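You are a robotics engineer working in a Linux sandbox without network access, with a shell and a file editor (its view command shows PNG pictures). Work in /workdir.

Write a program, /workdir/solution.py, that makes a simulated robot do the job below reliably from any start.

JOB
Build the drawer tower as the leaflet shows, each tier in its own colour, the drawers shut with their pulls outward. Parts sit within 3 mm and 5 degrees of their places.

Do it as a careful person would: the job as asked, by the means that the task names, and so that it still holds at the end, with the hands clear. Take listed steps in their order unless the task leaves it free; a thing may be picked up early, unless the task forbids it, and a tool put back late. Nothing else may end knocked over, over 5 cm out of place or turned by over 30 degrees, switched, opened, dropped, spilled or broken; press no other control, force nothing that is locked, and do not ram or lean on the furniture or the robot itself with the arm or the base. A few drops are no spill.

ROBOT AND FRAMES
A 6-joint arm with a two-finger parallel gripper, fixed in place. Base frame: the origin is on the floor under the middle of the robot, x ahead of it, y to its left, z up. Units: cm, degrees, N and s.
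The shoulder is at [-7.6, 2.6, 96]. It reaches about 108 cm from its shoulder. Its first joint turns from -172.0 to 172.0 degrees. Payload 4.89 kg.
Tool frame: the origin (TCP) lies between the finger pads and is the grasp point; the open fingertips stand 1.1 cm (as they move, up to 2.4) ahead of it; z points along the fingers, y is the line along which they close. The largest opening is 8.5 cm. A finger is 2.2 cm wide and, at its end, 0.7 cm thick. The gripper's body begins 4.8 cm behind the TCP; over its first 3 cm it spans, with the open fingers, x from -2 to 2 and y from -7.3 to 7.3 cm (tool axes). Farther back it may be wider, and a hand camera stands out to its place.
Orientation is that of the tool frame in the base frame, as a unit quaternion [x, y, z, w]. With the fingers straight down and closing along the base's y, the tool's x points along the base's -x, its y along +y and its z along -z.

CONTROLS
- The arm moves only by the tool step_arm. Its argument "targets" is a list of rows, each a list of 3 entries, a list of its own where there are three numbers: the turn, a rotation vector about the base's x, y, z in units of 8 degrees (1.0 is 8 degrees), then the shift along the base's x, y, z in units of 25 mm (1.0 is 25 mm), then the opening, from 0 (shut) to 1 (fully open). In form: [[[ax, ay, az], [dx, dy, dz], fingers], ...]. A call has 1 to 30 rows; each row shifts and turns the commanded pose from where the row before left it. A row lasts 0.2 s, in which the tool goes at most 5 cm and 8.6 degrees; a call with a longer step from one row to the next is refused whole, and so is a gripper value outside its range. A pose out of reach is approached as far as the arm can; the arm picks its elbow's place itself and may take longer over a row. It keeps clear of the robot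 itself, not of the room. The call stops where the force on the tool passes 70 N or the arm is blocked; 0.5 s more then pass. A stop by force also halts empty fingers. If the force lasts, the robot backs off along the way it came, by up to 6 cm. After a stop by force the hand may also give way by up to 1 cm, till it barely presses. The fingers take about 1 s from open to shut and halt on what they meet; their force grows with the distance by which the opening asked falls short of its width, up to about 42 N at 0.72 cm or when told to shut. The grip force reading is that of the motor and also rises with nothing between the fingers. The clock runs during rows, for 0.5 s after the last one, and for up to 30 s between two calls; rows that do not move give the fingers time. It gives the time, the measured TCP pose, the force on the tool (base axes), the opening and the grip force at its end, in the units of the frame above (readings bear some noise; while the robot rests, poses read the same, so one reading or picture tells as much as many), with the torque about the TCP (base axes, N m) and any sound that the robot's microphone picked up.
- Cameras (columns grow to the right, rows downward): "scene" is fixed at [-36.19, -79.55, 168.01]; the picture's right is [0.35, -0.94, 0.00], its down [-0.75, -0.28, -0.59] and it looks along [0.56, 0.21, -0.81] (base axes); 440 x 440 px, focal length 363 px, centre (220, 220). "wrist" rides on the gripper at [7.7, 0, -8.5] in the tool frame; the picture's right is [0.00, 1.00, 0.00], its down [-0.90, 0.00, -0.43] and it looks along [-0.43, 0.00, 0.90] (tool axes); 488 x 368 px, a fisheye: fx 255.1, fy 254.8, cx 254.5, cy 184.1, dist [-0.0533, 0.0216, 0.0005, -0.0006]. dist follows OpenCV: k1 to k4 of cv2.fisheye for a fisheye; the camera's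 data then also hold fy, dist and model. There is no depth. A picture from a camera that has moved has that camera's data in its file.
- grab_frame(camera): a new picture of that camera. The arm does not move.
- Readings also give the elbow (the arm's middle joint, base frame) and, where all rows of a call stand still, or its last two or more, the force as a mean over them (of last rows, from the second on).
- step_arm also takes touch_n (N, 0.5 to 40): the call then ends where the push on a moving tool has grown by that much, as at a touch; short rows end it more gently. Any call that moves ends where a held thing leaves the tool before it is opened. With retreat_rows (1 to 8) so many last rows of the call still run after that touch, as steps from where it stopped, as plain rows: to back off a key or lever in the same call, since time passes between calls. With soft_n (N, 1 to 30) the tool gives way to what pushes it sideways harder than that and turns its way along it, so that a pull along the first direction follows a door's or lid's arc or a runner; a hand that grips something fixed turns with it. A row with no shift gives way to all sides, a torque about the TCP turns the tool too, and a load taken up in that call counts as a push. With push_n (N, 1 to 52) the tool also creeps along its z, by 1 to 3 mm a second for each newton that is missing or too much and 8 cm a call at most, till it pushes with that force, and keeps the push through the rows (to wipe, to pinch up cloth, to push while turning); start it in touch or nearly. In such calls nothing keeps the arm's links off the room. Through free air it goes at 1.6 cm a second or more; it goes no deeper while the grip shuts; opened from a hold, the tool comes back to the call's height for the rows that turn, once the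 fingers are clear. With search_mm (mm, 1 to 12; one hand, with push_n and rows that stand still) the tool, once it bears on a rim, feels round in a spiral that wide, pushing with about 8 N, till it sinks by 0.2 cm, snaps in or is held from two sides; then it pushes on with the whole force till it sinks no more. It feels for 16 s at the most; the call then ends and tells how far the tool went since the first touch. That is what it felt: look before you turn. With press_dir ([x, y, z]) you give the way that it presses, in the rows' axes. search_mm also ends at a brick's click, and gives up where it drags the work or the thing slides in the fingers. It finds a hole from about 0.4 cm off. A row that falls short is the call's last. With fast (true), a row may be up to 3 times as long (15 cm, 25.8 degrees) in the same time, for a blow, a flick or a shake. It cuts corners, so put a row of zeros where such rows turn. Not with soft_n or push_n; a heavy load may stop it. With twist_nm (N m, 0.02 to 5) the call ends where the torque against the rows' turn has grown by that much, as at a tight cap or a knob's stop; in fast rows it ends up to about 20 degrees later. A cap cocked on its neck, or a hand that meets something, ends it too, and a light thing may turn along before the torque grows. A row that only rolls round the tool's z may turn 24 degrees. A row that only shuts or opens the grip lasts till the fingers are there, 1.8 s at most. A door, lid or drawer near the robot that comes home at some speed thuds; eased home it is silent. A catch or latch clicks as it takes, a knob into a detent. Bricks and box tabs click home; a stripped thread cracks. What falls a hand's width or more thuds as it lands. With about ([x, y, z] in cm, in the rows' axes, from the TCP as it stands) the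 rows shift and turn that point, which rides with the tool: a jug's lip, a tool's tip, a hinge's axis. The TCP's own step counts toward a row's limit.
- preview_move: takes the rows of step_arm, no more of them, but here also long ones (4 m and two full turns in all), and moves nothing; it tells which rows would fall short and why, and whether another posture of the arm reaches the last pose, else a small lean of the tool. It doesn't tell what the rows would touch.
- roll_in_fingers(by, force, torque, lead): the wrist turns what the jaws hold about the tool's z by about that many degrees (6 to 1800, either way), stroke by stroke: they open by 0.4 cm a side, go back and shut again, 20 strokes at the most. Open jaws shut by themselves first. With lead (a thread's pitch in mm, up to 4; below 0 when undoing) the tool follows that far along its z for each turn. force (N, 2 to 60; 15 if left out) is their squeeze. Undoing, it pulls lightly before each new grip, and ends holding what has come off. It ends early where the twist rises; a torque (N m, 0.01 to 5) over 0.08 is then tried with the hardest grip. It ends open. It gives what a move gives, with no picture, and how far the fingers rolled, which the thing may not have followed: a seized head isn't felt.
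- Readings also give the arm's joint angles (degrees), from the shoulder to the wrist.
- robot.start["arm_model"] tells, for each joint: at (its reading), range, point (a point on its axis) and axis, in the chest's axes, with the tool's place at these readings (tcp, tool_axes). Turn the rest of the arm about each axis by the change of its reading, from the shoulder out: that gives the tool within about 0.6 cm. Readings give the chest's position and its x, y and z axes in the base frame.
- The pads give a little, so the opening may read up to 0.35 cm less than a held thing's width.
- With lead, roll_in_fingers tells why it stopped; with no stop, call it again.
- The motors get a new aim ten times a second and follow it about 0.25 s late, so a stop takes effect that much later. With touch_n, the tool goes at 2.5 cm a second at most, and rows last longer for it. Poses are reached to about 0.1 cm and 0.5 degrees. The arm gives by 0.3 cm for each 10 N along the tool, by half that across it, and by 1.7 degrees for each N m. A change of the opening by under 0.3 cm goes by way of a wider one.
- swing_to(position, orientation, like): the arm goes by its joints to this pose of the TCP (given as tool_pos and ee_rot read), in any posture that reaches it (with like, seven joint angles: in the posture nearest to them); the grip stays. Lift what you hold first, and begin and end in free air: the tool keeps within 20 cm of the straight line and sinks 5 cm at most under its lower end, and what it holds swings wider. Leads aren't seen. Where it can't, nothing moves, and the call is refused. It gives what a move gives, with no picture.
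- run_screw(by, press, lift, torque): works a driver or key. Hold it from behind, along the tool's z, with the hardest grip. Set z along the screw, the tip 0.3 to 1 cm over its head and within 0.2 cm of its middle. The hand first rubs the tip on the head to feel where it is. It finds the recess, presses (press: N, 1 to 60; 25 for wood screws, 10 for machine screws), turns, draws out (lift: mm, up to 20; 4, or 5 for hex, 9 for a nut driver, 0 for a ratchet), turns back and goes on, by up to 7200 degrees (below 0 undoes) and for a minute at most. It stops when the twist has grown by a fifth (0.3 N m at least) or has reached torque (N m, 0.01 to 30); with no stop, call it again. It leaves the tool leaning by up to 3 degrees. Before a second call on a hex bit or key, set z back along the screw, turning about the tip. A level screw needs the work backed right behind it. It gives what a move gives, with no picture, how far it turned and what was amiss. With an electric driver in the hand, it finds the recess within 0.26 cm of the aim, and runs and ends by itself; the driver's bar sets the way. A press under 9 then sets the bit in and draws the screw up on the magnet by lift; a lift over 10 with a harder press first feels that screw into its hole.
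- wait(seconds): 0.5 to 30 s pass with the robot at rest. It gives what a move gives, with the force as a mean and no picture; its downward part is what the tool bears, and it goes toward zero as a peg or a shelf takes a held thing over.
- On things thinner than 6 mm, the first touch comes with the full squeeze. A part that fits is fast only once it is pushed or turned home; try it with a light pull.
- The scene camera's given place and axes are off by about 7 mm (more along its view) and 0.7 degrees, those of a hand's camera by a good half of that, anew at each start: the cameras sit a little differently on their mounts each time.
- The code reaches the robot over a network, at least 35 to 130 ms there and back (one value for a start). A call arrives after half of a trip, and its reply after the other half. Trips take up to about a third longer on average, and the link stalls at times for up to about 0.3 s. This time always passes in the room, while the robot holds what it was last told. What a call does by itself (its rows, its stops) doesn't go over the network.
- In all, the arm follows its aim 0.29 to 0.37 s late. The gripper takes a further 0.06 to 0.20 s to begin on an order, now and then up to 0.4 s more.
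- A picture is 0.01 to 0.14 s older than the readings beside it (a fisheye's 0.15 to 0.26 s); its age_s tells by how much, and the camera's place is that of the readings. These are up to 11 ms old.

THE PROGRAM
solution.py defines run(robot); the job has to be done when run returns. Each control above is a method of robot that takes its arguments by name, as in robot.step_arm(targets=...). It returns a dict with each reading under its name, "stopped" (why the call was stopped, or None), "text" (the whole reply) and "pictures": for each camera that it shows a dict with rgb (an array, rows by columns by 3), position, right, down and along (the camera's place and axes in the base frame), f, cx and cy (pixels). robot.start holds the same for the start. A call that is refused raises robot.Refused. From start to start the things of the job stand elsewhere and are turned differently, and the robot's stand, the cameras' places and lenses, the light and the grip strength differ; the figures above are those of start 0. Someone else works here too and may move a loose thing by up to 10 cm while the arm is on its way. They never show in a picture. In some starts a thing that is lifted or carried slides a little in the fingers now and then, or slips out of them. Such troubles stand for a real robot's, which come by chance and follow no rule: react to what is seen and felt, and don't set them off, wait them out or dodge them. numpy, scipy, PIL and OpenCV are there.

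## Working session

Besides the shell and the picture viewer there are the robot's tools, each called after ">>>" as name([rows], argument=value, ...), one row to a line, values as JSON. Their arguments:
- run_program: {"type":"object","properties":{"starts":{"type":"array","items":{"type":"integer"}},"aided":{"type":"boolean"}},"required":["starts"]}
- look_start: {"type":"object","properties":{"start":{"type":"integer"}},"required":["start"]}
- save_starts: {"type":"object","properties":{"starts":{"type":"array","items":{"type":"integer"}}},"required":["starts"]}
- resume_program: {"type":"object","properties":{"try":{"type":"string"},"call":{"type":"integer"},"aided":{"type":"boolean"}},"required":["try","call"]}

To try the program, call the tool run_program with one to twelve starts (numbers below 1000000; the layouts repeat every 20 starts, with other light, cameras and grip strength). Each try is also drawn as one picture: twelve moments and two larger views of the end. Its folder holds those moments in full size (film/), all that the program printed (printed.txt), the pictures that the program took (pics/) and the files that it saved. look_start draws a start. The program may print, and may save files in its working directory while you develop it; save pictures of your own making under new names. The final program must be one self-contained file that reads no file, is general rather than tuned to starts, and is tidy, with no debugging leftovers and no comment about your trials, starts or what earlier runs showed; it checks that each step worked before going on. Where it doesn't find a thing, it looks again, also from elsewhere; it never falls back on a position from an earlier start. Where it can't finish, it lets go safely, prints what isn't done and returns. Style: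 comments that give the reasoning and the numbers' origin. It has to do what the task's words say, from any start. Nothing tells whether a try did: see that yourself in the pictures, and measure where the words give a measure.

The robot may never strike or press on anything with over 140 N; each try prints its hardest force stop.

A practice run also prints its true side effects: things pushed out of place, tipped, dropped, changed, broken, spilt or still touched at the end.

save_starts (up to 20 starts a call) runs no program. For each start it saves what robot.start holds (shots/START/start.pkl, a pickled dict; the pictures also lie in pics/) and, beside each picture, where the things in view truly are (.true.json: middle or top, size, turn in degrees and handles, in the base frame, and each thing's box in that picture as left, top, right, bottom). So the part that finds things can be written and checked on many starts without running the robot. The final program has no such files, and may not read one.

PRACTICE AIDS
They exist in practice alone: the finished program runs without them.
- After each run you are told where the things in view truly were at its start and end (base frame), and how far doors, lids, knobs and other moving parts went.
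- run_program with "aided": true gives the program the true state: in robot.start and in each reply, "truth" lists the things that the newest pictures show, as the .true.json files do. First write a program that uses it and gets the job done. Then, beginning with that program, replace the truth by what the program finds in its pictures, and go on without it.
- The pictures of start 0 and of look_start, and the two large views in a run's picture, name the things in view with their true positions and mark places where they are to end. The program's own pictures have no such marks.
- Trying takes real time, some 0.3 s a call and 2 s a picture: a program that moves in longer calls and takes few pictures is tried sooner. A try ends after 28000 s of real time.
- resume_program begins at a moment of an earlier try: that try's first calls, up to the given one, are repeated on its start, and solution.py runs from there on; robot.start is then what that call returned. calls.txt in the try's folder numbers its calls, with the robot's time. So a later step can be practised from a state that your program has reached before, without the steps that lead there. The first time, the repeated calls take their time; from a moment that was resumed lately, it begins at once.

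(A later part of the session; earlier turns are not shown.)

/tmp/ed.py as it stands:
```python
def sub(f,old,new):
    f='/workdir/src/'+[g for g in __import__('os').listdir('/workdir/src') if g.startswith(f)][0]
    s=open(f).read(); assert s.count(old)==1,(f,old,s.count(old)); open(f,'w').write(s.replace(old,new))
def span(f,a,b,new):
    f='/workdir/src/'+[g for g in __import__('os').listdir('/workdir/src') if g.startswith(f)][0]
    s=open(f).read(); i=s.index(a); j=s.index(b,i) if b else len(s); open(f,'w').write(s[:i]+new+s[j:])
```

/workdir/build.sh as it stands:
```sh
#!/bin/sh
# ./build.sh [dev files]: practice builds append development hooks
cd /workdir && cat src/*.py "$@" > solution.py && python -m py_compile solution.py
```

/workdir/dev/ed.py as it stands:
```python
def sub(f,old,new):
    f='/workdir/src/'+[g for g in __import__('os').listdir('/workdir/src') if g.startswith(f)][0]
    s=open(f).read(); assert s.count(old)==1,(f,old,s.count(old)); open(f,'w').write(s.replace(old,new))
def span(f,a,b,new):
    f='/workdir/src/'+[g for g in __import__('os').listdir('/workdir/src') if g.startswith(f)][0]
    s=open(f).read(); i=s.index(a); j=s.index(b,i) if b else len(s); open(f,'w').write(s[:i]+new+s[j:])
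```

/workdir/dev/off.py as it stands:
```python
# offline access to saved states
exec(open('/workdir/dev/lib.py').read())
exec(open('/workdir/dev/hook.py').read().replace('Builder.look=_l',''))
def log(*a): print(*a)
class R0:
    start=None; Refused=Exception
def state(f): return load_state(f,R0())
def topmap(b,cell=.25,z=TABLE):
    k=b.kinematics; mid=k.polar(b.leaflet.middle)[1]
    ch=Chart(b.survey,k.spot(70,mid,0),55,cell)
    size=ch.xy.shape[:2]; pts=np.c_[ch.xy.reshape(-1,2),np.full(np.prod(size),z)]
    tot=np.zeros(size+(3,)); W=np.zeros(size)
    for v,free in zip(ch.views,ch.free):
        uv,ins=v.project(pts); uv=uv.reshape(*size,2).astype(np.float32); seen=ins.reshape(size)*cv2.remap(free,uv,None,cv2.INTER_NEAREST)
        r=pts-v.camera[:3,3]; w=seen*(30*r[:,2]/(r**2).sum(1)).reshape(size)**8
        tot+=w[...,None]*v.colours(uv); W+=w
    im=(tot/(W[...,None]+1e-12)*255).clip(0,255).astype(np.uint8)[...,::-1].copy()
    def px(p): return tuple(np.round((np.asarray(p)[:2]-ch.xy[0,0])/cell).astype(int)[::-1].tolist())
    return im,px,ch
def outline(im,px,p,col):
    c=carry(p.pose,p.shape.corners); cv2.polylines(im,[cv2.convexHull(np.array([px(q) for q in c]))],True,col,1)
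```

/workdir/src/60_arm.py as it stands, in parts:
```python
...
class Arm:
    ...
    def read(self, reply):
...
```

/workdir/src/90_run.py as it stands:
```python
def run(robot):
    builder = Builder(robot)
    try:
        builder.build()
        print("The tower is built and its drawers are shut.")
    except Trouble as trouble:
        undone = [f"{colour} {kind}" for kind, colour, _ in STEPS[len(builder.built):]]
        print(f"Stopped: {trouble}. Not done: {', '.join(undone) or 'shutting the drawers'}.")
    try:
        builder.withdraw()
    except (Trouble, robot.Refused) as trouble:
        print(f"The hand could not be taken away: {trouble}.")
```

```bash
cd /workdir; cat > /tmp/e5.py <<'E'
exec(open('/workdir/dev/ed.py').read())
sub('90','''    except Trouble as trouble:
        undone''','''    except Exception as trouble:    # whatever has gone wrong, the hand must still let go safely
        undone''')
E
python /tmp/e5.py
(python dev/sim.py 0 1 2 3 4 5 6 7 8 9 > /tmp/simA.txt 2>&1 &); python dev/sim.py 10 11 12 13 14 15 16 17 18 19 > /tmp/simB.txt 2>&1; sleep 20; cat /tmp/simA.txt /tmp/simB.txt
```

```text
0 ok (array([70., -4.]), 15) robot s 687 cpu 42 [(0.0,), 2.0, 4.0, 0.0, 0.0, 0.0, 0.0, 0.0, 1.0, 0.0, 0.0, 0.0, 0.0, 2.7, (5.5,), 1.5, 0.5, 0.5, 3.0, 'true 2.0'] []
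1 ok (array([75., -3.]), 0) robot s 680 cpu 40 [(0.0,), 2.0, 3.0, 0.0, 0.0, 4.0, 0.0, 0.0, 1.0, 0.0, 0.0, 0.0, 0.0, 1.5, (0.0,), 1.5, 0.5, 0.5, 3.0, 'true 2.0'] []
2 ok (array([80.,  5.]), 0) robot s 714 cpu 38 [(0.0,), 3.0, 6.0, 0.0, 0.0, 0.0, 0.0, 0.0, 1.0, 0.0, 0.0, 0.0, 0.0, 1.5, (1.5,), 1.5, 0.5, (0.0,), 0.5, 3.0, 'true 2.0'] []
3 ok (array([72.,  0.]), 30) robot s 673 cpu 40 [(0.0,), 5.2, 9.0, 0.0, 0.0, 5.0, 0.0, 0.0, 2.0, 0.0, 0.0, 0.0, 0.0, 1.5, 1.5, 0.5, 0.5, 3.0, 'true 2.0'] []
4 ok (array([ 50., -24.]), 0) robot s 719 cpu 32 [(0.0,), 0.0, 0.0, 0.0, 0.0, 1.0, 0.0, 0.0, 0.0, 0.0, 0.0, 0.0, 0.0, 1.5, (0.0,), 1.5, 0.5, 0.5, 0.0, 'true 2.0'] []
5 ok (array([66., -8.]), 0) robot s 719 cpu 57 [(0.0,), 0.0, 2.0, 0.0, 0.0, 0.0, 0.0, 0.0, 0.0, 0.0, 0.0, 0.0, 0.0, 1.5, (0.0,), 1.5, 0.5, (0.0,), 0.5, 1.0, 'true 2.0'] []
6 ok (array([63., -5.]), 0) robot s 665 cpu 36 [(0.0,), 0.0, 0.0, 0.0, 0.0, 0.0, 0.0, 0.0, 0.0, 0.0, 0.0, 0.0, 0.0, 1.5, (0.0,), 1.5, 0.5, 0.5, 1.0, 'true 2.0'] []
7 ok (array([64.,  5.]), 0) robot s 653 cpu 36 [(0.0,), 0.0, 1.0, 0.0, 0.0, 0.0, 0.0, 0.0, 0.0, 0.0, 0.0, 0.0, 0.0, 1.5, 1.5, 0.5, 0.5, 1.0, 'true 2.0'] []
8 ok (array([68., -8.]), 0) robot s 677 cpu 39 [(0.0,), 0.0, 0.0, 0.0, 0.0, 0.0, 0.0, 0.0, 0.0, 0.0, 0.0, 0.0, 0.0, 1.5, (1.0,), 1.5, 0.5, 0.5, 2.0, 'true 2.0'] []
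10 ok (array([59., -1.]), 0) robot s 645 cpu 35 [(0.0,), 0.0, 0.0, 0.0, 0.0, 0.0, 0.0, 0.0, 0.0, 0.0, 0.0, 0.0, 0.0, 1.5, 1.5, 0.5, 0.5, 0.0, 'true 2.0'] []
11 ok (array([63., -7.]), 0) robot s 676 cpu 37 [(0.0,), 0.0, 0.0, 0.0, 0.0, 3.0, 0.0, 0.0, 0.0, 0.0, 0.0, 0.0, 0.0, 1.5, 1.5, 0.5, (0.0,), 0.5, 1.0, 'true 2.0'] []
12 ok (array([63.,  6.]), 0) robot s 643 cpu 33 [(0.0,), 0.0, 0.0, 0.0, 0.0, 0.0, 0.0, 0.0, 0.0, 0.0, 0.0, 0.0, 0.0, 1.5, 1.5, 0.5, 0.5, 1.0, 'true 2.0'] []
13 ok (array([70.,  0.]), 0) robot s 682 cpu 37 [(0.0,), 0.0, 1.0, 0.0, 0.0, 0.0, 0.0, 0.0, 0.0, 0.0, 0.0, 0.0, 0.0, 1.5, (0.5,), 1.5, 0.5, 0.5, 2.0, 'true 2.0'] []
14 ok (array([63., -3.]), 0) robot s 649 cpu 33 [(0.0,), 0.0, 0.0, 0.0, 0.0, 0.0, 0.0, 0.0, 0.0, 0.0, 0.0, 0.0, 0.0, 1.5, 1.5, 0.5, 1.5, 1.0, 'true 2.0'] []
15 ok (array([76., -5.]), 0) robot s 689 cpu 39 [(0.0,), 2.0, 4.0, 0.0, 0.0, 5.0, 0.0, 0.0, 1.0, 0.0, 0.0, 0.0, 0.0, 1.5, (0.0,), 1.5, 0.5, 0.5, 3.0, 'true 2.0'] []
16 ok (array([68., -1.]), 0) robot s 714 cpu 42 [(0.0,), 0.0, 1.0, 0.0, 0.0, 0.0, 0.0, 0.0, 0.0, 0.0, 0.0, 0.0, 0.0, (0.0,), 1.5, (0.0,), 1.5, 0.5, 0.5, 2.0, 'true 2.0'] []
17 ok (array([68., -6.]), 0) robot s 717 cpu 43 [(0.0,), 2.0, 3.0, 0.0, 0.0, 0.0, 0.0, 0.0, 1.0, 0.0, 0.0, 0.0, 0.0, (0.0,), 1.5, (0.0,), 1.5, 0.5, 0.5, 2.0, 'true 2.0'] []
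  UNREACHABLE row [ 27.15 -96.09  87.2 ] [ -77.63   84.41   12.72  120.52  123.42 -128.14] line pick
  UNREACHABLE row [ 27.15 -96.09  87.2 ] [ -77.63   84.41   12.72  120.52  123.42 -128.14] line pick
  UNREACHABLE row [ 27.15 -96.09  87.2 ] [ -77.63   84.41   12.72  120.52  123.42 -128.14] line pick
18 ok (array([63.,  0.]), 0) robot s 715 cpu 41 [(0.0,), 3.0, 4.0, 0.0, 0.0, 0.0, 0.0, 0.0, 1.0, 0.0, 0.0, 0.0, 0.0, 1.5, (0.0,), 1.5, 0.5, (0.0,), 0.5, 1.0, 'true 2.0'] []
19 ok (array([68., -1.]), 0) robot s 709 cpu 43 [(0.0,), 0.0, 0.0, 0.0, 0.0, 0.0, 0.0, 0.0, 0.0, 0.0, 0.0, 0.0, 0.0, (0.0,), 1.5, (0.0,), 1.5, 0.5, 0.5, 2.0, 'true 2.0'] []
```

```bash
cd /workdir; tail -2 /tmp/simA.txt; ./build.sh dev/hook.py && echo built
```

```text
8 ok (array([68., -8.]), 0) robot s 677 cpu 39 [(0.0,), 0.0, 0.0, 0.0, 0.0, 0.0, 0.0, 0.0, 0.0, 0.0, 0.0, 0.0, 0.0, 1.5, (1.0,), 1.5, 0.5, 0.5, 2.0, 'true 2.0'] []
9 ok (array([68., -7.]), 15) robot s 720 cpu 47 [(0.0,), 0.0, 1.0, 0.0, 0.0, 0.0, 0.0, 0.0, 0.0, 0.0, 0.0, 0.0, 0.0, (0.0,), 1.5, (4.5,), 1.5, 0.5, 0.5, 2.0, 'true 2.0'] []
built
```

>>> run_program(starts=[1109,1102,1112,1113,1114,1115,1116,1117,1118,1119,1120,1121])

```text
start 1109: the program ran to its end; ended at 1050 s after 646 calls; force stops 0; side effects: none; picture: runs/047_start1109/film.png
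truly, at the start (base frame, cm): tower base middle [42.5, -61.9, 77.8], turned -90.0 degrees; side panel middle [25.9, -91.0, 78.6], turned 135.0 degrees; side panel middle [23.4, -88.5, 78.6], turned 135.0 degrees; wide drawer middle [30.4, -50.3, 77.1], turned -134.0 degrees; divider middle [10.8, -75.9, 77.3], turned 135.0 degrees; divider middle [8.7, -73.8, 77.3], turned 135.0 degrees; deck middle [53.9, -27.1, 78.2], turned -48.0 degrees; side panel middle [20.8, -85.9, 78.6], turned 135.0 degrees; side panel middle [18.3, -83.4, 78.6], turned 135.0 degrees; small drawer middle [44.4, -95.7, 77.1], turned 27.0 degrees; small drawer middle [27.5, -74.6, 77.6], turned 135.0 degrees; deck middle [57.0, -45.9, 78.2], turned -132.0 degrees; side panel middle [15.8, -80.8, 78.6], turned 135.0 degrees; side panel middle [13.2, -78.3, 78.6], turned 135.0 degrees; small drawer middle [21.4, -68.6, 77.6], turned 135.0 degrees; small drawer middle [15.3, -62.5, 77.6], turned 135.0 degrees
truly, at the end (base frame, cm): tower base middle [42.2, -60.5, 77.8], turned -149.0 degrees; side panel middle [36.6, -63.9, 78.3], turned -149.0 degrees; side panel middle [47.8, -57.2, 78.3], turned -149.0 degrees; wide drawer middle [41.7, -59.7, 78.1], turned -148.0 degrees; deck middle [42.2, -60.6, 83.3], turned -149.0 degrees; side panel middle [36.6, -63.9, 83.7], turned -149.0 degrees; side panel middle [47.8, -57.2, 83.7], turned -149.0 degrees; small drawer middle [39.1, -61.6, 83.5], turned -149.0 degrees; small drawer middle [44.5, -58.3, 83.5], turned -149.0 degrees; deck middle [42.2, -60.5, 88.7], turned -149.0 degrees; side panel middle [47.8, -57.1, 89.1], turned -149.0 degrees; small drawer middle [39.0, -61.5, 88.9], turned -149.0 degrees; small drawer middle [44.5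, -58.2, 88.9], turned -149.0 degrees; tower lid middle [42.1, -60.4, 92.6], turned -149.0 degrees; pen cup middle [40.5, -64.0, 95.3], turned -59.0 degrees; deck tray middle [54.7, -38.0, 75.6], turned -48.0 degrees
The tower is built and its drawers are shut.

start 1102: the program ran to its end; ended at 1146 s after 712 calls; force stops 0; side effects: none; picture: runs/047_start1102/film.png
truly, at the start (base frame, cm): tower base middle [56.4, -68.7, 77.8], turned 1.0 degrees; side panel middle [36.5, -94.5, 78.6], turned 135.0 degrees; side panel middle [34.0, -92.0, 78.6], turned 135.0 degrees; wide drawer middle [67.7, -53.0, 77.6], turned -47.0 degrees; divider middle [21.4, -79.4, 77.3], turned 135.0 degrees; divider middle [19.3, -77.3, 77.3], turned 135.0 degrees; deck middle [65.7, -31.4, 78.2], turned -47.0 degrees; side panel middle [31.4, -89.5, 78.6], turned 135.0 degrees; side panel middle [28.9, -86.9, 78.6], turned 135.0 degrees; small drawer middle [44.1, -84.3, 77.6], turned 135.0 degrees; small drawer middle [38.1, -78.2, 77.6], turned 135.0 degrees; deck middle [77.4, -44.1, 78.2], turned -47.0 degrees; side panel middle [26.4, -84.4, 78.6], turned 135.0 degrees; side panel middle [23.8, -81.8, 78.6], turned 135.0 degrees; small drawer middle [27.4, -68.4, 77.6], turned -67.0 degrees; small drawer middle [42.5, -55.3, 77.1], turned -7.0 degrees
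truly, at the end (base frame, cm): tower base middle [54.6, -63.0, 77.8], turned -142.0 degrees; side panel middle [49.4, -67.1, 78.3], turned -142.0 degrees; side panel middle [59.7, -58.9, 78.3], turned -141.0 degrees; wide drawer middle [54.0, -62.4, 78.1], turned -142.0 degrees; deck middle [54.6, -63.1, 83.3], turned -142.0 degrees; side panel middle [49.4, -67.1, 83.7], turned -141.0 degrees; side panel middle [59.7, -59.0, 83.7], turned -142.0 degrees; small drawer middle [51.6, -64.4, 83.5], turned -141.0 degrees; small drawer middle [56.5, -60.6, 83.5], turned -142.0 degrees; deck middle [54.5, -63.1, 88.7], turned -142.0 degrees; side panel middle [49.3, -67.1, 89.1], turned -141.0 degrees; side panel middle [59.6, -58.9, 89.1], turned -142.0 degrees; small drawer middle [56.4, -60.5, 88.9], turned -141.0 degrees; small drawer middle [51.5, -64.5, 88.9], turned -142.0 degrees; tower lid middle [54.4, -63.0, 92.6], turned -142.0 degrees; pen cup middle [53.3, -66.7, 95.3], turned -52.0 degrees
Trouble: the blue small drawer does not stand as it was last seen.
The tower is built and its drawers are shut.

start 1112: the program ran to its end; ended at 938 s after 587 calls; force stops 0; side effects: none; picture: runs/047_start1112/film.png
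truly, at the start (base frame, cm): tower base middle [46.5, -62.6, 77.8], turned -132.0 degrees; side panel middle [29.5, -87.5, 78.6], turned 135.0 degrees; side panel middle [26.9, -84.9, 78.6], turned 135.0 degrees; wide drawer middle [63.2, -43.6, 77.6], turned -50.0 degrees; divider middle [14.3, -72.3, 77.3], turned 135.0 degrees; divider middle [12.2, -70.2, 77.3], turned 135.0 degrees; deck middle [62.1, -22.0, 78.2], turned -50.0 degrees; side panel middle [24.4, -82.4, 78.6], turned 135.0 degrees; side panel middle [21.8, -79.8, 78.6], turned 135.0 degrees; small drawer middle [37.1, -77.2, 77.6], turned 135.0 degrees; small drawer middle [29.2, -70.1, 77.6], turned -125.0 degrees; deck middle [73.3, -35.1, 78.2], turned -50.0 degrees; side panel middle [19.3, -77.3, 78.6], turned 135.0 degrees; side panel middle [16.7, -74.7, 78.6], turned 135.0 degrees; small drawer middle [18.7, -62.4, 77.6], turned -126.0 degrees; small drawer middle [29.8, -46.3, 77.1], turned 178.0 degrees
truly, at the end (base frame, cm): tower base middle [45.3, -49.3, 77.8], turned -141.0 degrees; side panel middle [40.2, -53.4, 78.3], turned -141.0 degrees; side panel middle [50.5, -45.2, 78.3], turned -141.0 degrees; wide drawer middle [44.8, -48.7, 78.1], turned -141.0 degrees; deck middle [45.4, -49.4, 83.3], turned -141.0 degrees; side panel middle [40.3, -53.5, 83.7], turned -141.0 degrees; side panel middle [50.5, -45.3, 83.7], turned -142.0 degrees; small drawer middle [42.4, -50.8, 83.5], turned -141.0 degrees; small drawer middle [47.3, -46.8, 83.5], turned -141.0 degrees; deck middle [45.4, -49.5, 88.7], turned -141.0 degrees; side panel middle [40.2, -53.6, 89.1], turned -141.0 degrees; side panel middle [50.5, -45.4, 89.1], turned -141.0 degrees; small drawer middle [42.3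, -50.8, 88.9], turned -142.0 degrees; small drawer middle [47.3, -46.9, 88.9], turned -141.0 degrees; tower lid middle [45.4, -49.4, 92.6], turned -141.0 degrees; pen cup middle [44.2, -53.1, 95.3], turned 129.0 degrees
The tower is built and its drawers are shut.

start 1113: the program ran to its end; ended at 1183 s after 713 calls; force stops 0; side effects: none; picture: runs/047_start1113/film.png
truly, at the start (base frame, cm): tower base middle [42.5, -61.3, 77.8], turned 93.0 degrees; side panel middle [25.9, -89.4, 78.6], turned 135.0 degrees; side panel middle [23.3, -86.9, 78.6], turned 135.0 degrees; wide drawer middle [59.3, -48.3, 77.6], turned -45.0 degrees; divider middle [10.6, -74.4, 77.3], turned 135.0 degrees; divider middle [8.5, -72.3, 77.3], turned 135.0 degrees; deck middle [56.3, -26.9, 78.2], turned -45.0 degrees; side panel middle [20.8, -84.3, 78.6], turned 135.0 degrees; side panel middle [18.2, -81.8, 78.6], turned 135.0 degrees; small drawer middle [33.4, -79.0, 77.6], turned 135.0 degrees; small drawer middle [26.5, -48.7, 77.1], turned -72.0 degrees; deck middle [68.6, -38.9, 78.2], turned -45.0 degrees; side panel middle [15.6, -79.3, 78.6], turned 135.0 degrees; side panel middle [13.1, -76.8, 78.6], turned 135.0 degrees; small drawer middle [21.1, -67.0, 77.6], turned 135.0 degrees; small drawer middle [15.0, -60.9, 77.6], turned 135.0 degrees
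truly, at the end (base frame, cm): tower base middle [46.7, -59.5, 77.8], turned -146.0 degrees; side panel middle [41.3, -63.2, 78.3], turned -146.0 degrees; side panel middle [52.1, -55.8, 78.3], turned -145.0 degrees; wide drawer middle [46.3, -58.8, 78.1], turned -146.0 degrees; deck middle [46.7, -59.6, 83.3], turned -145.0 degrees; side panel middle [41.3, -63.3, 83.7], turned -146.0 degrees; side panel middle [52.0, -55.9, 83.7], turned -145.0 degrees; small drawer middle [22.9, -49.9, 80.3], turned -93.0 degrees; small drawer middle [48.8, -57.2, 83.5], turned -146.0 degrees; deck middle [46.6, -59.6, 88.7], turned -145.0 degrees; side panel middle [41.2, -63.4, 89.1], turned -145.0 degrees; side panel middle [52.0, -55.9, 89.1], turned -145.0 degrees; small drawer middle [21.1, -67.0, 77.6], turned 135.0 degrees; small drawer middle [15.0, -60.9, 77.6], turned 135.0 degrees; tower lid middle [46.5, -59.6, 92.6], turned -145.0 degrees; pen cup middle [29.4, -72.0, 78.6], turned 137.0 degrees
Trouble: a part slipped out of the fingers.
Trouble: a part slipped out of the fingers.
Trouble: a part slipped out of the fingers.
Trouble: no white small drawer was found.
Trouble: no white small drawer was found.
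Trouble: no white small drawer was found.
Trouble: no white small drawer was found.
Trouble: no white small drawer was found.
Trouble: no white small drawer was found.
Stopped: 7 tries in a row failed. Not done: white small drawer, blue small drawer, blue small drawer, pink cup.

start 1114: the program ran to its end; ended at 1021 s after 609 calls; force stops 0; side effects: none; picture: runs/047_start1114/film.png
truly, at the start (base frame, cm): tower base middle [40.4, -53.2, 77.8], turned 108.0 degrees; side panel middle [24.8, -83.4, 78.6], turned 136.0 degrees; side panel middle [22.2, -80.9, 78.6], turned 136.0 degrees; wide drawer middle [59.9, -42.4, 77.6], turned -49.0 degrees; divider middle [9.4, -68.6, 77.3], turned 136.0 degrees; divider middle [7.3, -66.5, 77.3], turned 136.0 degrees; deck middle [58.6, -20.8, 78.2], turned -49.0 degrees; side panel middle [19.6, -78.4, 78.6], turned 136.0 degrees; side panel middle [17.1, -75.9, 78.6], turned 136.0 degrees; small drawer middle [32.3, -73.0, 77.6], turned 136.0 degrees; small drawer middle [29.0, -41.1, 77.1], turned -112.0 degrees; deck middle [69.9, -33.8, 78.2], turned -49.0 degrees; side panel middle [14.5, -73.4, 78.6], turned 136.0 degrees; side panel middle [11.9, -70.9, 78.6], turned 136.0 degrees; small drawer middle [19.9, -61.1, 77.6], turned 136.0 degrees; small drawer middle [13.7, -55.1, 77.6], turned 136.0 degrees
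truly, at the end (base frame, cm): tower base middle [45.3, -51.4, 77.8], turned -143.0 degrees; side panel middle [40.1, -55.4, 78.3], turned -143.0 degrees; side panel middle [50.5, -47.4, 78.3], turned -143.0 degrees; wide drawer middle [44.8, -50.8, 78.1], turned -143.0 degrees; deck middle [45.3, -51.4, 83.3], turned -143.0 degrees; side panel middle [40.1, -55.4, 83.7], turned -142.0 degrees; side panel middle [50.6, -47.4, 83.7], turned -143.0 degrees; small drawer middle [42.3, -52.7, 83.5], turned -143.0 degrees; small drawer middle [47.3, -48.9, 83.5], turned -143.0 degrees; deck middle [45.4, -51.5, 88.7], turned -143.0 degrees; side panel middle [40.1, -55.5, 89.1], turned -142.0 degrees; side panel middle [50.6, -47.5, 89.1], turned -143.0 degrees; small drawer middle [42.4, -52.8, 88.9], turned -143.0 degrees; small drawer middle [47.3, -48.9, 88.9], turned -143.0 degrees; tower lid middle [45.3, -51.4, 92.6], turned -143.0 degrees; pen cup middle [44.1, -55.1, 95.3], turned -142.0 degrees
The tower is built and its drawers are shut.

start 1115: the program ran to its end; ended at 529 s after 267 calls; force stops 0; side effects: none; picture: runs/047_start1115/film.png
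truly, at the start (base frame, cm): tower base middle [45.1, -67.2, 77.8], turned 58.0 degrees; side panel middle [26.5, -96.1, 78.6], turned 131.0 degrees; side panel middle [24.1, -93.4, 78.6], turned 131.0 degrees; wide drawer middle [59.7, -52.4, 77.6], turned -45.0 degrees; divider middle [12.5, -79.9, 77.3], turned 131.0 degrees; divider middle [10.5, -77.7, 77.3], turned 131.0 degrees; deck middle [56.9, -31.0, 78.2], turned -45.0 degrees; side panel middle [21.8, -90.7, 78.6], turned 131.0 degrees; side panel middle [19.4, -88.0, 78.6], turned 131.0 degrees; small drawer middle [34.0, -84.0, 77.6], turned 67.0 degrees; small drawer middle [26.7, -61.5, 77.1], turned -143.0 degrees; deck middle [69.0, -43.2, 78.2], turned -45.0 degrees; side panel middle [17.1, -85.2, 78.6], turned 131.0 degrees; side panel middle [14.7, -82.5, 78.6], turned 131.0 degrees; small drawer middle [23.6, -73.4, 77.6], turned 131.0 degrees; small drawer middle [33.5, -49.1, 77.1], turned 166.0 degrees
truly, at the end (base frame, cm): tower base middle [48.2, -65.8, 77.8], turned -146.0 degrees; side panel middle [42.7, -69.4, 78.3], turned -146.0 degrees; side panel middle [53.7, -62.2, 78.3], turned -146.0 degrees; wide drawer middle [47.7, -65.1, 78.1], turned -147.0 degrees; divider middle [49.7, -64.6, 78.2], turned -146.0 degrees; divider middle [46.4, -66.8, 78.2], turned -146.0 degrees; deck middle [56.9, -31.0, 78.2], turned -45.0 degrees; side panel middle [21.8, -90.7, 78.6], turned 131.0 degrees; side panel middle [19.4, -88.0, 78.6], turned 131.0 degrees; small drawer middle [34.0, -84.0, 77.6], turned 67.0 degrees; small drawer middle [26.7, -61.5, 77.1], turned -143.0 degrees; deck middle [69.0, -43.2, 78.2], turned -45.0 degrees; side panel middle [17.1, -85.2, 78.6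], turned 131.0 degrees; side panel middle [14.7, -82.5, 78.6], turned 131.0 degrees; small drawer middle [23.6, -73.4, 77.6], turned 131.0 degrees; small drawer middle [33.5, -49.1, 77.1], turned 166.0 degrees
Trouble: the white deck cannot be reached.
Trouble: the white deck cannot be reached.
Trouble: the white deck cannot be reached.
Trouble: the white deck cannot be reached.
Trouble: the white deck cannot be reached.
Trouble: the white deck cannot be reached.
Trouble: the white deck cannot be reached.
Stopped: 7 tries in a row failed. Not done: white deck, white side, white side, blue deck, blue side, blue side, blue top, white small drawer, white small drawer, blue small drawer, blue small drawer, pink cup.

start 1116: the program ran to its end; ended at 1028 s after 634 calls; force stops 0; side effects: none; picture: runs/047_start1116/film.png
truly, at the start (base frame, cm): tower base middle [35.6, -57.3, 77.8], turned -8.0 degrees; side panel middle [26.0, -91.0, 78.6], turned 135.0 degrees; side panel middle [23.4, -88.5, 78.6], turned 135.0 degrees; wide drawer middle [61.0, -48.2, 77.6], turned -47.0 degrees; divider middle [10.8, -75.9, 77.3], turned 135.0 degrees; divider middle [8.7, -73.8, 77.3], turned 135.0 degrees; deck middle [58.8, -26.7, 78.2], turned -47.0 degrees; side panel middle [20.9, -85.9, 78.6], turned 135.0 degrees; side panel middle [18.3, -83.4, 78.6], turned 135.0 degrees; small drawer middle [52.9, -64.8, 77.1], turned -79.0 degrees; small drawer middle [27.5, -74.6, 77.6], turned 135.0 degrees; deck middle [70.6, -39.2, 78.2], turned -47.0 degrees; side panel middle [15.8, -80.8, 78.6], turned 135.0 degrees; side panel middle [13.2, -78.3, 78.6], turned 135.0 degrees; small drawer middle [21.4, -68.6, 77.6], turned 135.0 degrees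; small drawer middle [15.3, -62.5, 77.6], turned 135.0 degrees
truly, at the end (base frame, cm): tower base middle [44.6, -55.6, 77.8], turned -144.0 degrees; side panel middle [39.3, -59.4, 78.3], turned -144.0 degrees; side panel middle [50.0, -51.8, 78.3], turned -144.0 degrees; wide drawer middle [44.1, -54.9, 78.1], turned -144.0 degrees; deck middle [44.6, -55.7, 83.3], turned -144.0 degrees; side panel middle [39.3, -59.5, 83.7], turned -144.0 degrees; side panel middle [50.0, -51.9, 83.7], turned -145.0 degrees; small drawer middle [41.7, -56.8, 83.5], turned -144.0 degrees; small drawer middle [46.7, -53.2, 83.5], turned -144.0 degrees; deck middle [44.6, -55.7, 88.7], turned -144.0 degrees; side panel middle [39.2, -59.5, 89.1], turned -144.0 degrees; side panel middle [49.8, -51.8, 89.1], turned -144.0 degrees; small drawer middle [41.6, -56.8, 88.9], turned -145.0 degrees; small drawer middle [46.7, -53.2, 88.9], turned -144.0 degrees; tower lid middle [44.5, -55.6, 92.6], turned -144.0 degrees; pen cup middle [43.0, -59.2, 95.3], turned 36.0 degrees
The tower is built and its drawers are shut.

start 1117: the program ran to its end; ended at 1433 s after 816 calls; force stops 0; side effects: none; picture: runs/047_start1117/film.png
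truly, at the start (base frame, cm): tower base middle [47.1, -67.0, 77.8], turned 111.0 degrees; side panel middle [29.5, -94.5, 78.6], turned 135.0 degrees; side panel middle [26.9, -92.0, 78.6], turned 135.0 degrees; wide drawer middle [58.8, -51.0, 77.6], turned -35.0 degrees; divider middle [14.3, -79.4, 77.3], turned 135.0 degrees; divider middle [12.2, -77.3, 77.3], turned 135.0 degrees; deck middle [57.0, -31.1, 78.2], turned -45.0 degrees; side panel middle [24.4, -89.5, 78.6], turned 135.0 degrees; side panel middle [21.8, -86.9, 78.6], turned 135.0 degrees; small drawer middle [33.9, -81.9, 77.6], turned 61.0 degrees; small drawer middle [26.4, -57.5, 77.1], turned 28.0 degrees; deck middle [69.0, -43.4, 78.2], turned -45.0 degrees; side panel middle [19.3, -84.4, 78.6], turned 135.0 degrees; side panel middle [16.7, -81.8, 78.6], turned 135.0 degrees; small drawer middle [24.9, -72.1, 77.6], turned 135.0 degrees; small drawer middle [18.8, -66.0, 77.6], turned 135.0 degrees
truly, at the end (base frame, cm): tower base middle [41.6, -57.5, 77.8], turned -149.0 degrees; side panel middle [36.1, -61.0, 78.3], turned 32.0 degrees; side panel middle [47.3, -54.1, 78.3], turned -149.0 degrees; wide drawer middle [41.2, -56.7, 78.1], turned -148.0 degrees; deck middle [41.7, -57.6, 83.3], turned -149.0 degrees; side panel middle [36.1, -61.0, 83.7], turned -148.0 degrees; side panel middle [47.3, -54.2, 83.7], turned -149.0 degrees; small drawer middle [38.6, -58.6, 83.5], turned -148.0 degrees; small drawer middle [43.9, -55.3, 83.5], turned -148.0 degrees; deck middle [41.7, -57.6, 88.7], turned -149.0 degrees; side panel middle [36.0, -61.0, 89.1], turned -149.0 degrees; side panel middle [47.2, -54.2, 89.1], turned -148.0 degrees; small drawer middle [38.5, -58.6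, 88.9], turned -149.0 degrees; small drawer middle [43.9, -55.3, 88.9], turned -149.0 degrees; tower lid middle [41.6, -57.5, 92.6], turned -149.0 degrees; pen cup middle [39.9, -61.0, 95.3], turned 121.0 degrees
Trouble: the pink side does not stand as it was last seen.
Trouble: a part slipped out of the fingers.
Trouble: the white small drawer does not stand as it was last seen.
Trouble: the white small drawer does not stand as it was last seen.
Trouble: the white small drawer does not stand as it was last seen.
Trouble: the white small drawer does not stand as it was last seen.
The tower is built and its drawers are shut.

start 1118: the program ran to its end; ended at 1136 s after 654 calls; force stops 0; side effects: none; picture: runs/047_start1118/film.png
truly, at the start (base frame, cm): tower base middle [32.8, -59.6, 77.8], turned 146.0 degrees; side panel middle [26.0, -97.3, 78.6], turned 133.0 degrees; side panel middle [23.6, -94.6, 78.6], turned 133.0 degrees; wide drawer middle [60.2, -55.1, 77.6], turned -63.0 degrees; divider middle [11.5, -81.6, 77.3], turned 133.0 degrees; divider middle [9.5, -79.4, 77.3], turned 133.0 degrees; deck middle [58.7, -32.8, 78.2], turned -48.0 degrees; side panel middle [21.1, -92.0, 78.6], turned 133.0 degrees; side panel middle [18.7, -89.4, 78.6], turned 133.0 degrees; small drawer middle [47.7, -76.1, 77.1], turned -41.0 degrees; small drawer middle [32.6, -87.0, 77.6], turned 71.0 degrees; deck middle [70.2, -45.7, 78.2], turned -48.0 degrees; side panel middle [16.3, -86.7, 78.6], turned 133.0 degrees; side panel middle [13.8, -84.1, 78.6], turned 133.0 degrees; small drawer middle [22.3, -74.7, 77.6], turned 133.0 degrees; small drawer middle [16.5, -68.4, 77.6], turned 133.0 degrees
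truly, at the end (base frame, cm): tower base middle [35.9, -55.5, 77.8], turned -152.0 degrees; side panel middle [30.2, -58.6, 78.3], turned -152.0 degrees; side panel middle [41.7, -52.3, 78.3], turned -151.0 degrees; wide drawer middle [35.6, -54.8, 78.1], turned -152.0 degrees; deck middle [36.0, -55.4, 83.3], turned -152.0 degrees; side panel middle [30.3, -58.5, 83.7], turned -152.0 degrees; side panel middle [41.8, -52.3, 83.7], turned -152.0 degrees; small drawer middle [54.9, -79.4, 77.1], turned -42.0 degrees; small drawer middle [38.4, -53.3, 83.5], turned -152.0 degrees; deck middle [36.1, -55.4, 88.7], turned -152.0 degrees; side panel middle [30.3, -58.6, 89.1], turned -152.0 degrees; side panel middle [41.9, -52.4, 89.1], turned -152.0 degrees; small drawer middle [22.3, -74.7, 77.6], turned 133.0 degrees; small drawer middle [16.5, -68.4, 77.6], turned 133.0 degrees; tower lid middle [36.1, -55.4, 92.6], turned -152.0 degrees; pen cup middle [2.9, -90.6, 78.1], turned 53.0 degrees
Trouble: the white small drawer does not stand as it was last seen.
Trouble: no white small drawer was found.
Trouble: no white small drawer was found.
Trouble: no white small drawer was found.
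Trouble: no white small drawer was found.
Trouble: no white small drawer was found.
Trouble: no white small drawer was found.
Trouble: no white small drawer was found.
Stopped: 7 tries in a row failed. Not done: white small drawer, blue small drawer, blue small drawer, pink cup.

start 1119: the program ran to its end; ended at 1086 s after 651 calls; force stops 0; side effects: none; picture: runs/047_start1119/film.png
truly, at the start (base frame, cm): tower base middle [42.3, -57.1, 77.8], turned -41.0 degrees; side panel middle [22.2, -87.8, 78.6], turned 139.0 degrees; side panel middle [19.5, -85.4, 78.6], turned 139.0 degrees; wide drawer middle [56.5, -42.6, 77.6], turned -45.0 degrees; divider middle [6.2, -73.6, 77.3], turned 139.0 degrees; divider middle [3.9, -71.7, 77.3], turned 139.0 degrees; deck middle [53.7, -21.1, 78.2], turned -45.0 degrees; side panel middle [16.8, -83.0, 78.6], turned 139.0 degrees; side panel middle [14.1, -80.6, 78.6], turned 139.0 degrees; small drawer middle [29.2, -77.0, 77.6], turned 139.0 degrees; small drawer middle [22.7, -71.3, 77.6], turned 139.0 degrees; deck middle [65.8, -33.3, 78.2], turned -45.0 degrees; side panel middle [11.4, -78.3, 78.6], turned 139.0 degrees; side panel middle [8.7, -75.9, 78.6], turned 139.0 degrees; small drawer middle [16.2, -65.6, 77.6], turned 139.0 degrees; small drawer middle [9.8, -60.0, 77.6], turned 139.0 degrees
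truly, at the end (base frame, cm): tower base middle [40.7, -58.1, 77.8], turned -149.0 degrees; side panel middle [35.1, -61.5, 78.3], turned -149.0 degrees; side panel middle [46.3, -54.7, 78.3], turned -149.0 degrees; wide drawer middle [40.4, -57.4, 78.1], turned -149.0 degrees; deck middle [40.8, -58.2, 83.3], turned -149.0 degrees; side panel middle [35.2, -61.6, 83.7], turned -149.0 degrees; side panel middle [46.4, -54.8, 83.7], turned -149.0 degrees; small drawer middle [37.7, -59.1, 83.5], turned -149.0 degrees; small drawer middle [43.0, -55.9, 83.5], turned -149.0 degrees; deck middle [40.8, -58.2, 88.7], turned -149.0 degrees; side panel middle [35.1, -61.6, 89.1], turned -149.0 degrees; side panel middle [46.4, -54.8, 89.1], turned -148.0 degrees; small drawer middle [37.7, -59.3, 88.9], turned -149.0 degrees; small drawer middle [43.0, -56.0, 88.9], turned -149.0 degrees; tower lid middle [40.7, -58.2, 92.6], turned -149.0 degrees; pen cup middle [39.0, -61.6, 95.3], turned 121.0 degrees
The tower is built and its drawers are shut.

start 1120: the program ran to its end; ended at 1872 s after 1041 calls; force stops 0; side effects: none; picture: runs/047_start1120/film.png
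truly, at the start (base frame, cm): tower base middle [34.6, -65.7, 77.8], turned -137.0 degrees; side panel middle [18.9, -98.1, 78.6], turned 135.0 degrees; side panel middle [16.3, -95.5, 78.6], turned 135.0 degrees; wide drawer middle [51.7, -53.7, 77.6], turned -50.0 degrees; divider middle [3.7, -82.9, 77.3], turned 135.0 degrees; divider middle [1.6, -80.8, 77.3], turned 135.0 degrees; deck middle [50.6, -32.1, 78.2], turned -50.0 degrees; side panel middle [13.8, -93.0, 78.6], turned 135.0 degrees; side panel middle [11.2, -90.4, 78.6], turned 135.0 degrees; small drawer middle [31.0, -100.3, 77.1], turned -110.0 degrees; small drawer middle [25.8, -86.0, 77.6], turned 142.0 degrees; deck middle [61.8, -45.2, 78.2], turned -50.0 degrees; side panel middle [8.7, -87.9, 78.6], turned 135.0 degrees; side panel middle [6.2, -85.3, 78.6], turned 135.0 degrees; small drawer middle [25.3, -54.0, 77.1], turned -97.0 degrees; small drawer middle [10.7, -70.1, 77.6], turned 162.0 degrees
truly, at the end (base frame, cm): tower base middle [38.7, -64.2, 77.8], turned -153.0 degrees; side panel middle [32.2, -67.5, 78.3], turned -153.0 degrees; wide drawer middle [38.3, -63.6, 78.1], turned -153.0 degrees; deck middle [38.8, -64.5, 83.2], turned -151.0 degrees; side panel middle [33.0, -67.7, 83.6], turned -151.0 degrees; small drawer middle [35.7, -65.2, 83.4], turned -151.0 degrees; small drawer middle [41.2, -62.3, 83.5], turned -151.0 degrees; deck middle [38.8, -64.6, 88.6], turned -151.0 degrees; side panel middle [33.1, -67.8, 89.0], turned -151.0 degrees; small drawer middle [41.2, -62.4, 88.9], turned -151.0 degrees; small drawer middle [35.5, -65.1, 88.8], turned -152.0 degrees; tower lid middle [38.8, -64.6, 92.6], turned -150.0 degrees; pen cup middle [37.0,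 -68.1, 95.2], turned 29.0 degrees; deck tray middle [51.1, -43.0, 75.6], turned -50.0 degrees
Trouble: the pink wide drawer is not seen to be shut.
Trouble: the pink wide drawer is not seen to be shut.
Trouble: the pink wide drawer is not seen to be shut.
Trouble: the pink wide drawer is not seen to be shut.
Trouble: the pink wide drawer is not seen to be shut.
Trouble: the pink wide drawer is not seen to be shut.
Trouble: the pink wide drawer is not seen to be shut.
Stopped: 7 tries in a row failed. Not done: shutting the drawers.

start 1121: the program ran to its end; ended at 1157 s after 690 calls; force stops 0; side effects: none; picture: runs/047_start1121/film.png
truly, at the start (base frame, cm): tower base middle [40.0, -70.0, 77.8], turned -88.0 degrees; side panel middle [20.0, -96.5, 78.6], turned 138.0 degrees; side panel middle [17.3, -94.1, 78.6], turned 138.0 degrees; wide drawer middle [55.2, -49.5, 77.6], turned 37.0 degrees; divider middle [4.2, -82.1, 77.3], turned 138.0 degrees; divider middle [1.9, -80.1, 77.3], turned 138.0 degrees; deck middle [54.9, -29.6, 78.2], turned -48.0 degrees; side panel middle [14.7, -91.6, 78.6], turned 138.0 degrees; side panel middle [12.0, -89.2, 78.6], turned 138.0 degrees; small drawer middle [22.4, -81.6, 77.6], turned -149.0 degrees; small drawer middle [23.6, -58.8, 77.1], turned 51.0 degrees; deck middle [66.3, -42.5, 78.2], turned -48.0 degrees; side panel middle [9.3, -86.8, 78.6], turned 138.0 degrees; side panel middle [6.7, -84.4, 78.6], turned 138.0 degrees; small drawer middle [32.3, -49.9, 77.1], turned 119.0 degrees; small drawer middle [8.0, -68.5, 77.6], turned 138.0 degrees
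truly, at the end (base frame, cm): tower base middle [40.1, -66.9, 77.8], turned -153.0 degrees; side panel middle [34.3, -69.9, 78.3], turned -153.0 degrees; side panel middle [45.9, -64.0, 78.3], turned -153.0 degrees; wide drawer middle [39.8, -66.2, 78.1], turned -153.0 degrees; deck middle [40.1, -67.0, 83.3], turned -153.0 degrees; side panel middle [34.3, -70.0, 83.7], turned -153.0 degrees; side panel middle [46.0, -64.1, 83.7], turned -153.0 degrees; small drawer middle [42.6, -64.9, 83.5], turned -153.0 degrees; small drawer middle [37.0, -67.7, 83.5], turned -153.0 degrees; deck middle [40.1, -67.1, 88.7], turned -153.0 degrees; side panel middle [34.2, -70.0, 89.1], turned -153.0 degrees; side panel middle [45.9, -64.1, 89.1], turned -153.0 degrees; small drawer middle [42.5, -65.0, 88.9], turned -153.0 degrees; small drawer middle [36.9, -67.7, 88.9], turned -153.0 degrees; tower lid middle [40.1, -67.0, 92.6], turned -153.0 degrees; pen cup middle [38.2, -70.3, 95.3], turned -63.0 degrees
The tower is built and its drawers are shut.
```

```bash
cd /workdir; cp -r src old/src_047; sed -n '1,/STEP 7/p' runs/047_start1120/log.txt | cut -c1-170
```

```text
mount [ 0.03 -0.01  0.67 -0.29 -0.02  0.29] -0.04999999999999999 [-0.06 -0.03  0.  ]
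  refit 9 blue top 0.94 18.9 [-0.   -0.   -0.01  0.    0.   -0.01]
  refit 12 blue deck 0.93 33.4 [ 0.01 -0.    0.01 -0.   -0.    0.  ]
  refit 11 white deck 0.91 37.4 [ 0.    0.   -0.   -0.    0.    0.01]
  refit 11 pink wide drawer 0.94 8.7 [ 0.01 -0.01 -0.   -0.   -0.    0.05]
search: lacking []
STEP 0 ('base', 'pink') 62.4 call 28
place 219 -0.2 72.0 -63 0 2.5
place 194 0.5 70.5 -65 0 2.6
place 175 1.5 69.0 -63 15 2.1
place 162 1.6 70.5 -68 0 2.5
place 145 2.6 72.0 -65 30 3.2
place 127 3.5 73.5 -68 15 2.6
place 106 3.9 72.0 -63 30 1.4
place 88 4.8 70.5 -70 0 1.5
place 74 5.1 69.0 -65 30 1.1
place 53 6.0 72.0 -68 -30 1.5
place 40 6.2 70.5 -68 30 1.1
place 28 7.1 73.5 -70 0 0.5
place 8 8.7 73.5 -70 30 1.1
place 4 8.9 72.0 -70 -30 0.7
  refit 14 pink base 0.98 36.9 [ 0.01  0.03  0.   -0.   -0.    0.02]
  gripped 0.39 26.0 [0.56 0.01 0.48] [ 0.01 -0.03 -0.    0.15 -0.06 -0.08]
  taken 15 pink base [ 0.01  0.01  0.03 -0.09 -0.04 -0.02]
  lifted 0.39 [-0.31  0.06 -3.74] 110.0
  held 16 pink base 0.94 0.94 0.99  [-0.02  0.   -0.    0.66 -0.02 -0.06]
  held 17 pink base 0.94 0.98 1.03  [0.01 0.   0.01 0.13 0.04 0.09]
  refit 18 pink base 0.97 44.2 [ 0.01 -0.05 -0.01 -0.   -0.   -0.08]
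STEP 1 ('side', 'pink') 128.5 call 57
plan pink side 2.0 [-87.88  75.6   22.37 111.89 104.51  45.3 ] [-69.41  38.51 100.15 158.53  87.69  -6.35]
  refit 19 pink side 0.82 0.0 [ 0.02 -0.01  0.01  0.   -0.   -0.05]
  gripped 0.88 28.6 [-0.08  0.21  0.37] [-0.03 -0.04  0.05  0.   -0.16 -0.09]
  lifted 0.88 [-0.22  0.04 -0.14] 152.6
  edgewise 20 pink side 8 5.3 [-0.03 -0.05 -0.21]  [ 0.   -0.33 -0.06]
  edgewise 21 pink side 8 5.4 [ 0.03  0.05 -0.64]  [ 0.  -0.2 -0.1]
  track 21 pink base 0.9 [-0.01  0.04  0.03]
  seat [0.04 0.01 0.59 0.29 0.16 0.08] 0.88
  edgewise 22 pink side 8 4.9 [ 0.   -0.   -0.64]  [-0.03 -0.06  0.02]
  seat [-0.02  0.01  0.52  0.07 -0.22  0.01] 0.88
  edgewise 23 pink side 8 5.2 [-0.03 -0.   -0.64]  [ 0.   -0.22 -0.12]
  stood [-0.04 -0.    0.   -0.09  0.35 -0.16]
  gripped 0.89 29.1 [0.26 0.14 0.07] [-0.01 -0.01  0.05  0.1  -0.54 -0.1 ]
  edgewise 24 pink side 8 5.3 [ 0.03 -0.   -0.21]  [-0.02  0.17  0.07]
  seat [ 0.06 -0.    0.08 -0.1  -0.18  0.02] 0.89
  track 25 pink base 0.89 [ 0.07 -0.01 -0.29]
  check 25 pink side 0.85 [ 0.01  0.    0.03  0.01 -0.13 -0.47] 
STEP 2 ('side', 'pink') 206.8 call 110
plan pink side 4.0 [ -82.5    78.16   26.73  132.18  120.46 -135.5 ] [-83.98  41.59 111.72 191.37  76.64 163.55]
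  refit 26 pink side 0.82 0.0 [ 0.03 -0.03  0.   -0.   -0.   -0.45]
  gripped 0.9 28.9 [ 0.73 -0.78  0.29] [ 0.03 -0.12  0.04  0.17  0.2  -0.03]
  lifted 0.9 [-0.26 -0.08 -0.22] 227.9
  edgewise 27 pink side 8 3.5 [0.05 0.05 0.  ]  [0.02 0.05 0.2 ]
  edgewise 28 pink side 8 3.7 [ 0.03 -0.    0.27]  [ 0.04  0.02 -0.02]
  track 28 pink base 0.84 [ 0.02 -0.08  0.14]
  seat [ 0.    0.07  0.02  0.37  0.05 -0.15] 0.9
  track 29 pink base 0.83 [ 0.02  0.01 -0.14]
  check 29 pink side 0.93 [-0.   -0.02  0.03  0.01  0.   -0.2 ] 
STEP 3 ('wide drawer', 'pink') 264.6 call 140
plan pink wide drawer 0.0 [-63.75  40.76  85.47 126.23  90.   -14.07] [-74.64  36.71  92.09 128.79  90.    78.27]
  refit 30 pink wide drawer 0.86 12.4 [ 0.02  0.04  0.04  0.   -0.   -0.07]
  gripped 0.29 23.9 [ 0.09 -0.39 -0.18] [-0.04 -0.02 -0.13 -0.26 -0.01  0.1 ]
  taken 31 pink wide drawer [-0.03  0.    0.05  0.17 -0.23 -0.22]
  lifted 0.29 [-0.14  0.01 -1.1 ] 289.0
  held 32 pink wide drawer 0.84 0.78 0.83  [-0.03  0.01 -0.02 -0.51  0.17  0.09]
  held 33 pink wide drawer 0.84 0.8 0.85  [-0.    0.02  0.03 -0.1   0.13 -0.08]
  track 33 pink base 0.85 [-0.07  0.06 -0.11]
  eased [ 0.12 -0.65  5.41  0.26 -2.94 -0.25] [-0.2 -0.5 -0.6]
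  eased [ 0.07 -0.68  4.57  0.04 -2.88  0.23] [ 0.6  0.2 -1.2]
  eased [-0.25 -0.72  4.63  0.15 -2.91  0.23] [ 0.3  0.2 -0.8]
  eased [-0.08 -0.68  3.92  0.15 -0.44 -0.12] [-0.3  0.7 -1.1]
  eased [-0.01 -0.65  3.38  0.11 -0.08  0.21] [-0.4  0.7 -0.5]
  eased [-0.04 -0.67  0.59  0.03  0.06 -0.23] [ 1.  -1.  -1.4]
  eased [ 0.05 -0.02  0.59  0.09 -0.19  0.21] [-0.9  0.5 -1.3]
  seat [-0.07 -0.02  0.12  0.   -0.05  0.21] 0.29
  track 34 pink base 0.83 [ 0.01 -0.    0.19]
  check 34 pink wide drawer 0.96 [-0.01 -0.03  0.06  0.   -0.06  0.24] 
STEP 4 ('divider', 'yellow') 360.2 call 205
plan yellow divider 0.0 [-102.68   53.94   61.14  115.08   90.     32.43] [-72.23  42.02  82.82 124.84  90.    -9.64]
  refit 35 yellow divider 0.94 0.0 [ 0.04 -0.   -0.    0.   -0.    0.03]
  gripped 0.29 23.9 [-0.48  0.25  0.  ] [-0.02 -0.05  0.03 -0.11 -0.04 -0.11]
  lifted 0.29 [0.09 0.17 0.12] 378.4
  edgewise 36 yellow divider 3 4.5 [-0.03 -0.    0.  ]  [-0.   -0.09  0.03]
  edgewise 37 yellow divider 3 5.0 [ 0.07  0.05 -0.27]  [0.03 0.05 0.06]
  track 37 pink base 0.59 [ 0.03  0.03 -0.1 ]
  track 37 pink wide drawer 0.93 [-0.01 -0.02  0.11]
  seat [ 0.03 -0.07  0.12 -0.31 -0.03 -0.03] 0.29
  track 39 pink base 0.57 [-0.03 -0.    0.02]
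  track 39 pink wide drawer 0.92 [-0.02 -0.05 -0.03]
  check 39 yellow divider 0.9 [ 0.01  0.06 -0.01 -0.01 -0.01 -0.09] 
STEP 5 ('divider', 'yellow') 401.8 call 230
plan yellow divider 0.0 [-100.89   56.84   55.41  112.25   90.     34.7 ] [-75.4   42.01  82.85 124.86  90.   -12.82]
  refit 40 yellow divider 0.95 0.0 [ 0.03 -0.04  0.   -0.    0.    0.32]
  gripped 0.26 23.8 [-1.65  2.8   0.13] [ 0.11 -0.15 -0.03  0.34 -0.23  0.19]
  lifted 0.26 [0.24 0.03 0.04] 425.0
  edgewise 41 yellow divider 3 5.9 [ 0.05  0.05 -0.15]  [-0.04 -0.31  0.1 ]
  edgewise 42 yellow divider 3 4.8 [0.1  0.05 0.15]  [-0.01  0.05 -0.01]
  track 42 pink base 0.55 [ 0.01 -0.01  0.08]
  track 42 pink wide drawer 0.9 [-0.   -0.   -0.08]
  seat [-0.04 -0.01  0.12 -0.14  0.22 -0.09] 0.26
  track 44 pink base 0.73 [-0.02  0.02  0.04]
  track 44 pink wide drawer 0.87 [ 0.01 -0.07 -0.22]
  check 44 yellow divider 0.91 [ 0.03 -0.02  0.    0.03  0.02 -0.29] 
STEP 6 ('deck', 'white') 453.6 call 265
plan white deck 0.0 [-44.77  26.93 112.6  139.53  90.     4.96] [-73.1   45.4   69.81 115.21  90.    79.69]
  refit 45 white deck 0.97 45.0 [ 0.02 -0.02  0.02 -0.    0.   -0.04]
  gripped 0.39 25.6 [-0.31  0.34  0.42] [-0.08  0.01  0.08 -0.1   0.05 -0.13]
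  taken 46 white deck [-0.02  0.02  0.02 -0.01  0.   -0.21]
  lifted 0.39 [ 0.   -0.05 -0.89] 471.7
  held 47 white deck 0.91 0.95 1.0  [ 0.01  0.01 -0.    0.22  0.04  0.05]
  held 48 white deck 0.91 0.91 0.96  [-0.01  0.    0.01 -0.02 -0.09  0.15]
  track 48 pink base 0.62 [ 0.    0.01 -0.01]
  held 49 white deck 0.91 0.93 0.98  [-0.01 -0.02 -0.01  0.17  0.01 -0.  ]
  seat [ 0.03  0.08  0.03  0.17  0.18 -0.13] 0.39
  track 50 pink base 0.96 [-0.05  0.02 -0.06]
  check 50 white deck 0.97 [ 0.01 -0.05 -0.03 -0.    0.12 -0.03] 
STEP 7 ('side', 'white') 500.9 call 295
```

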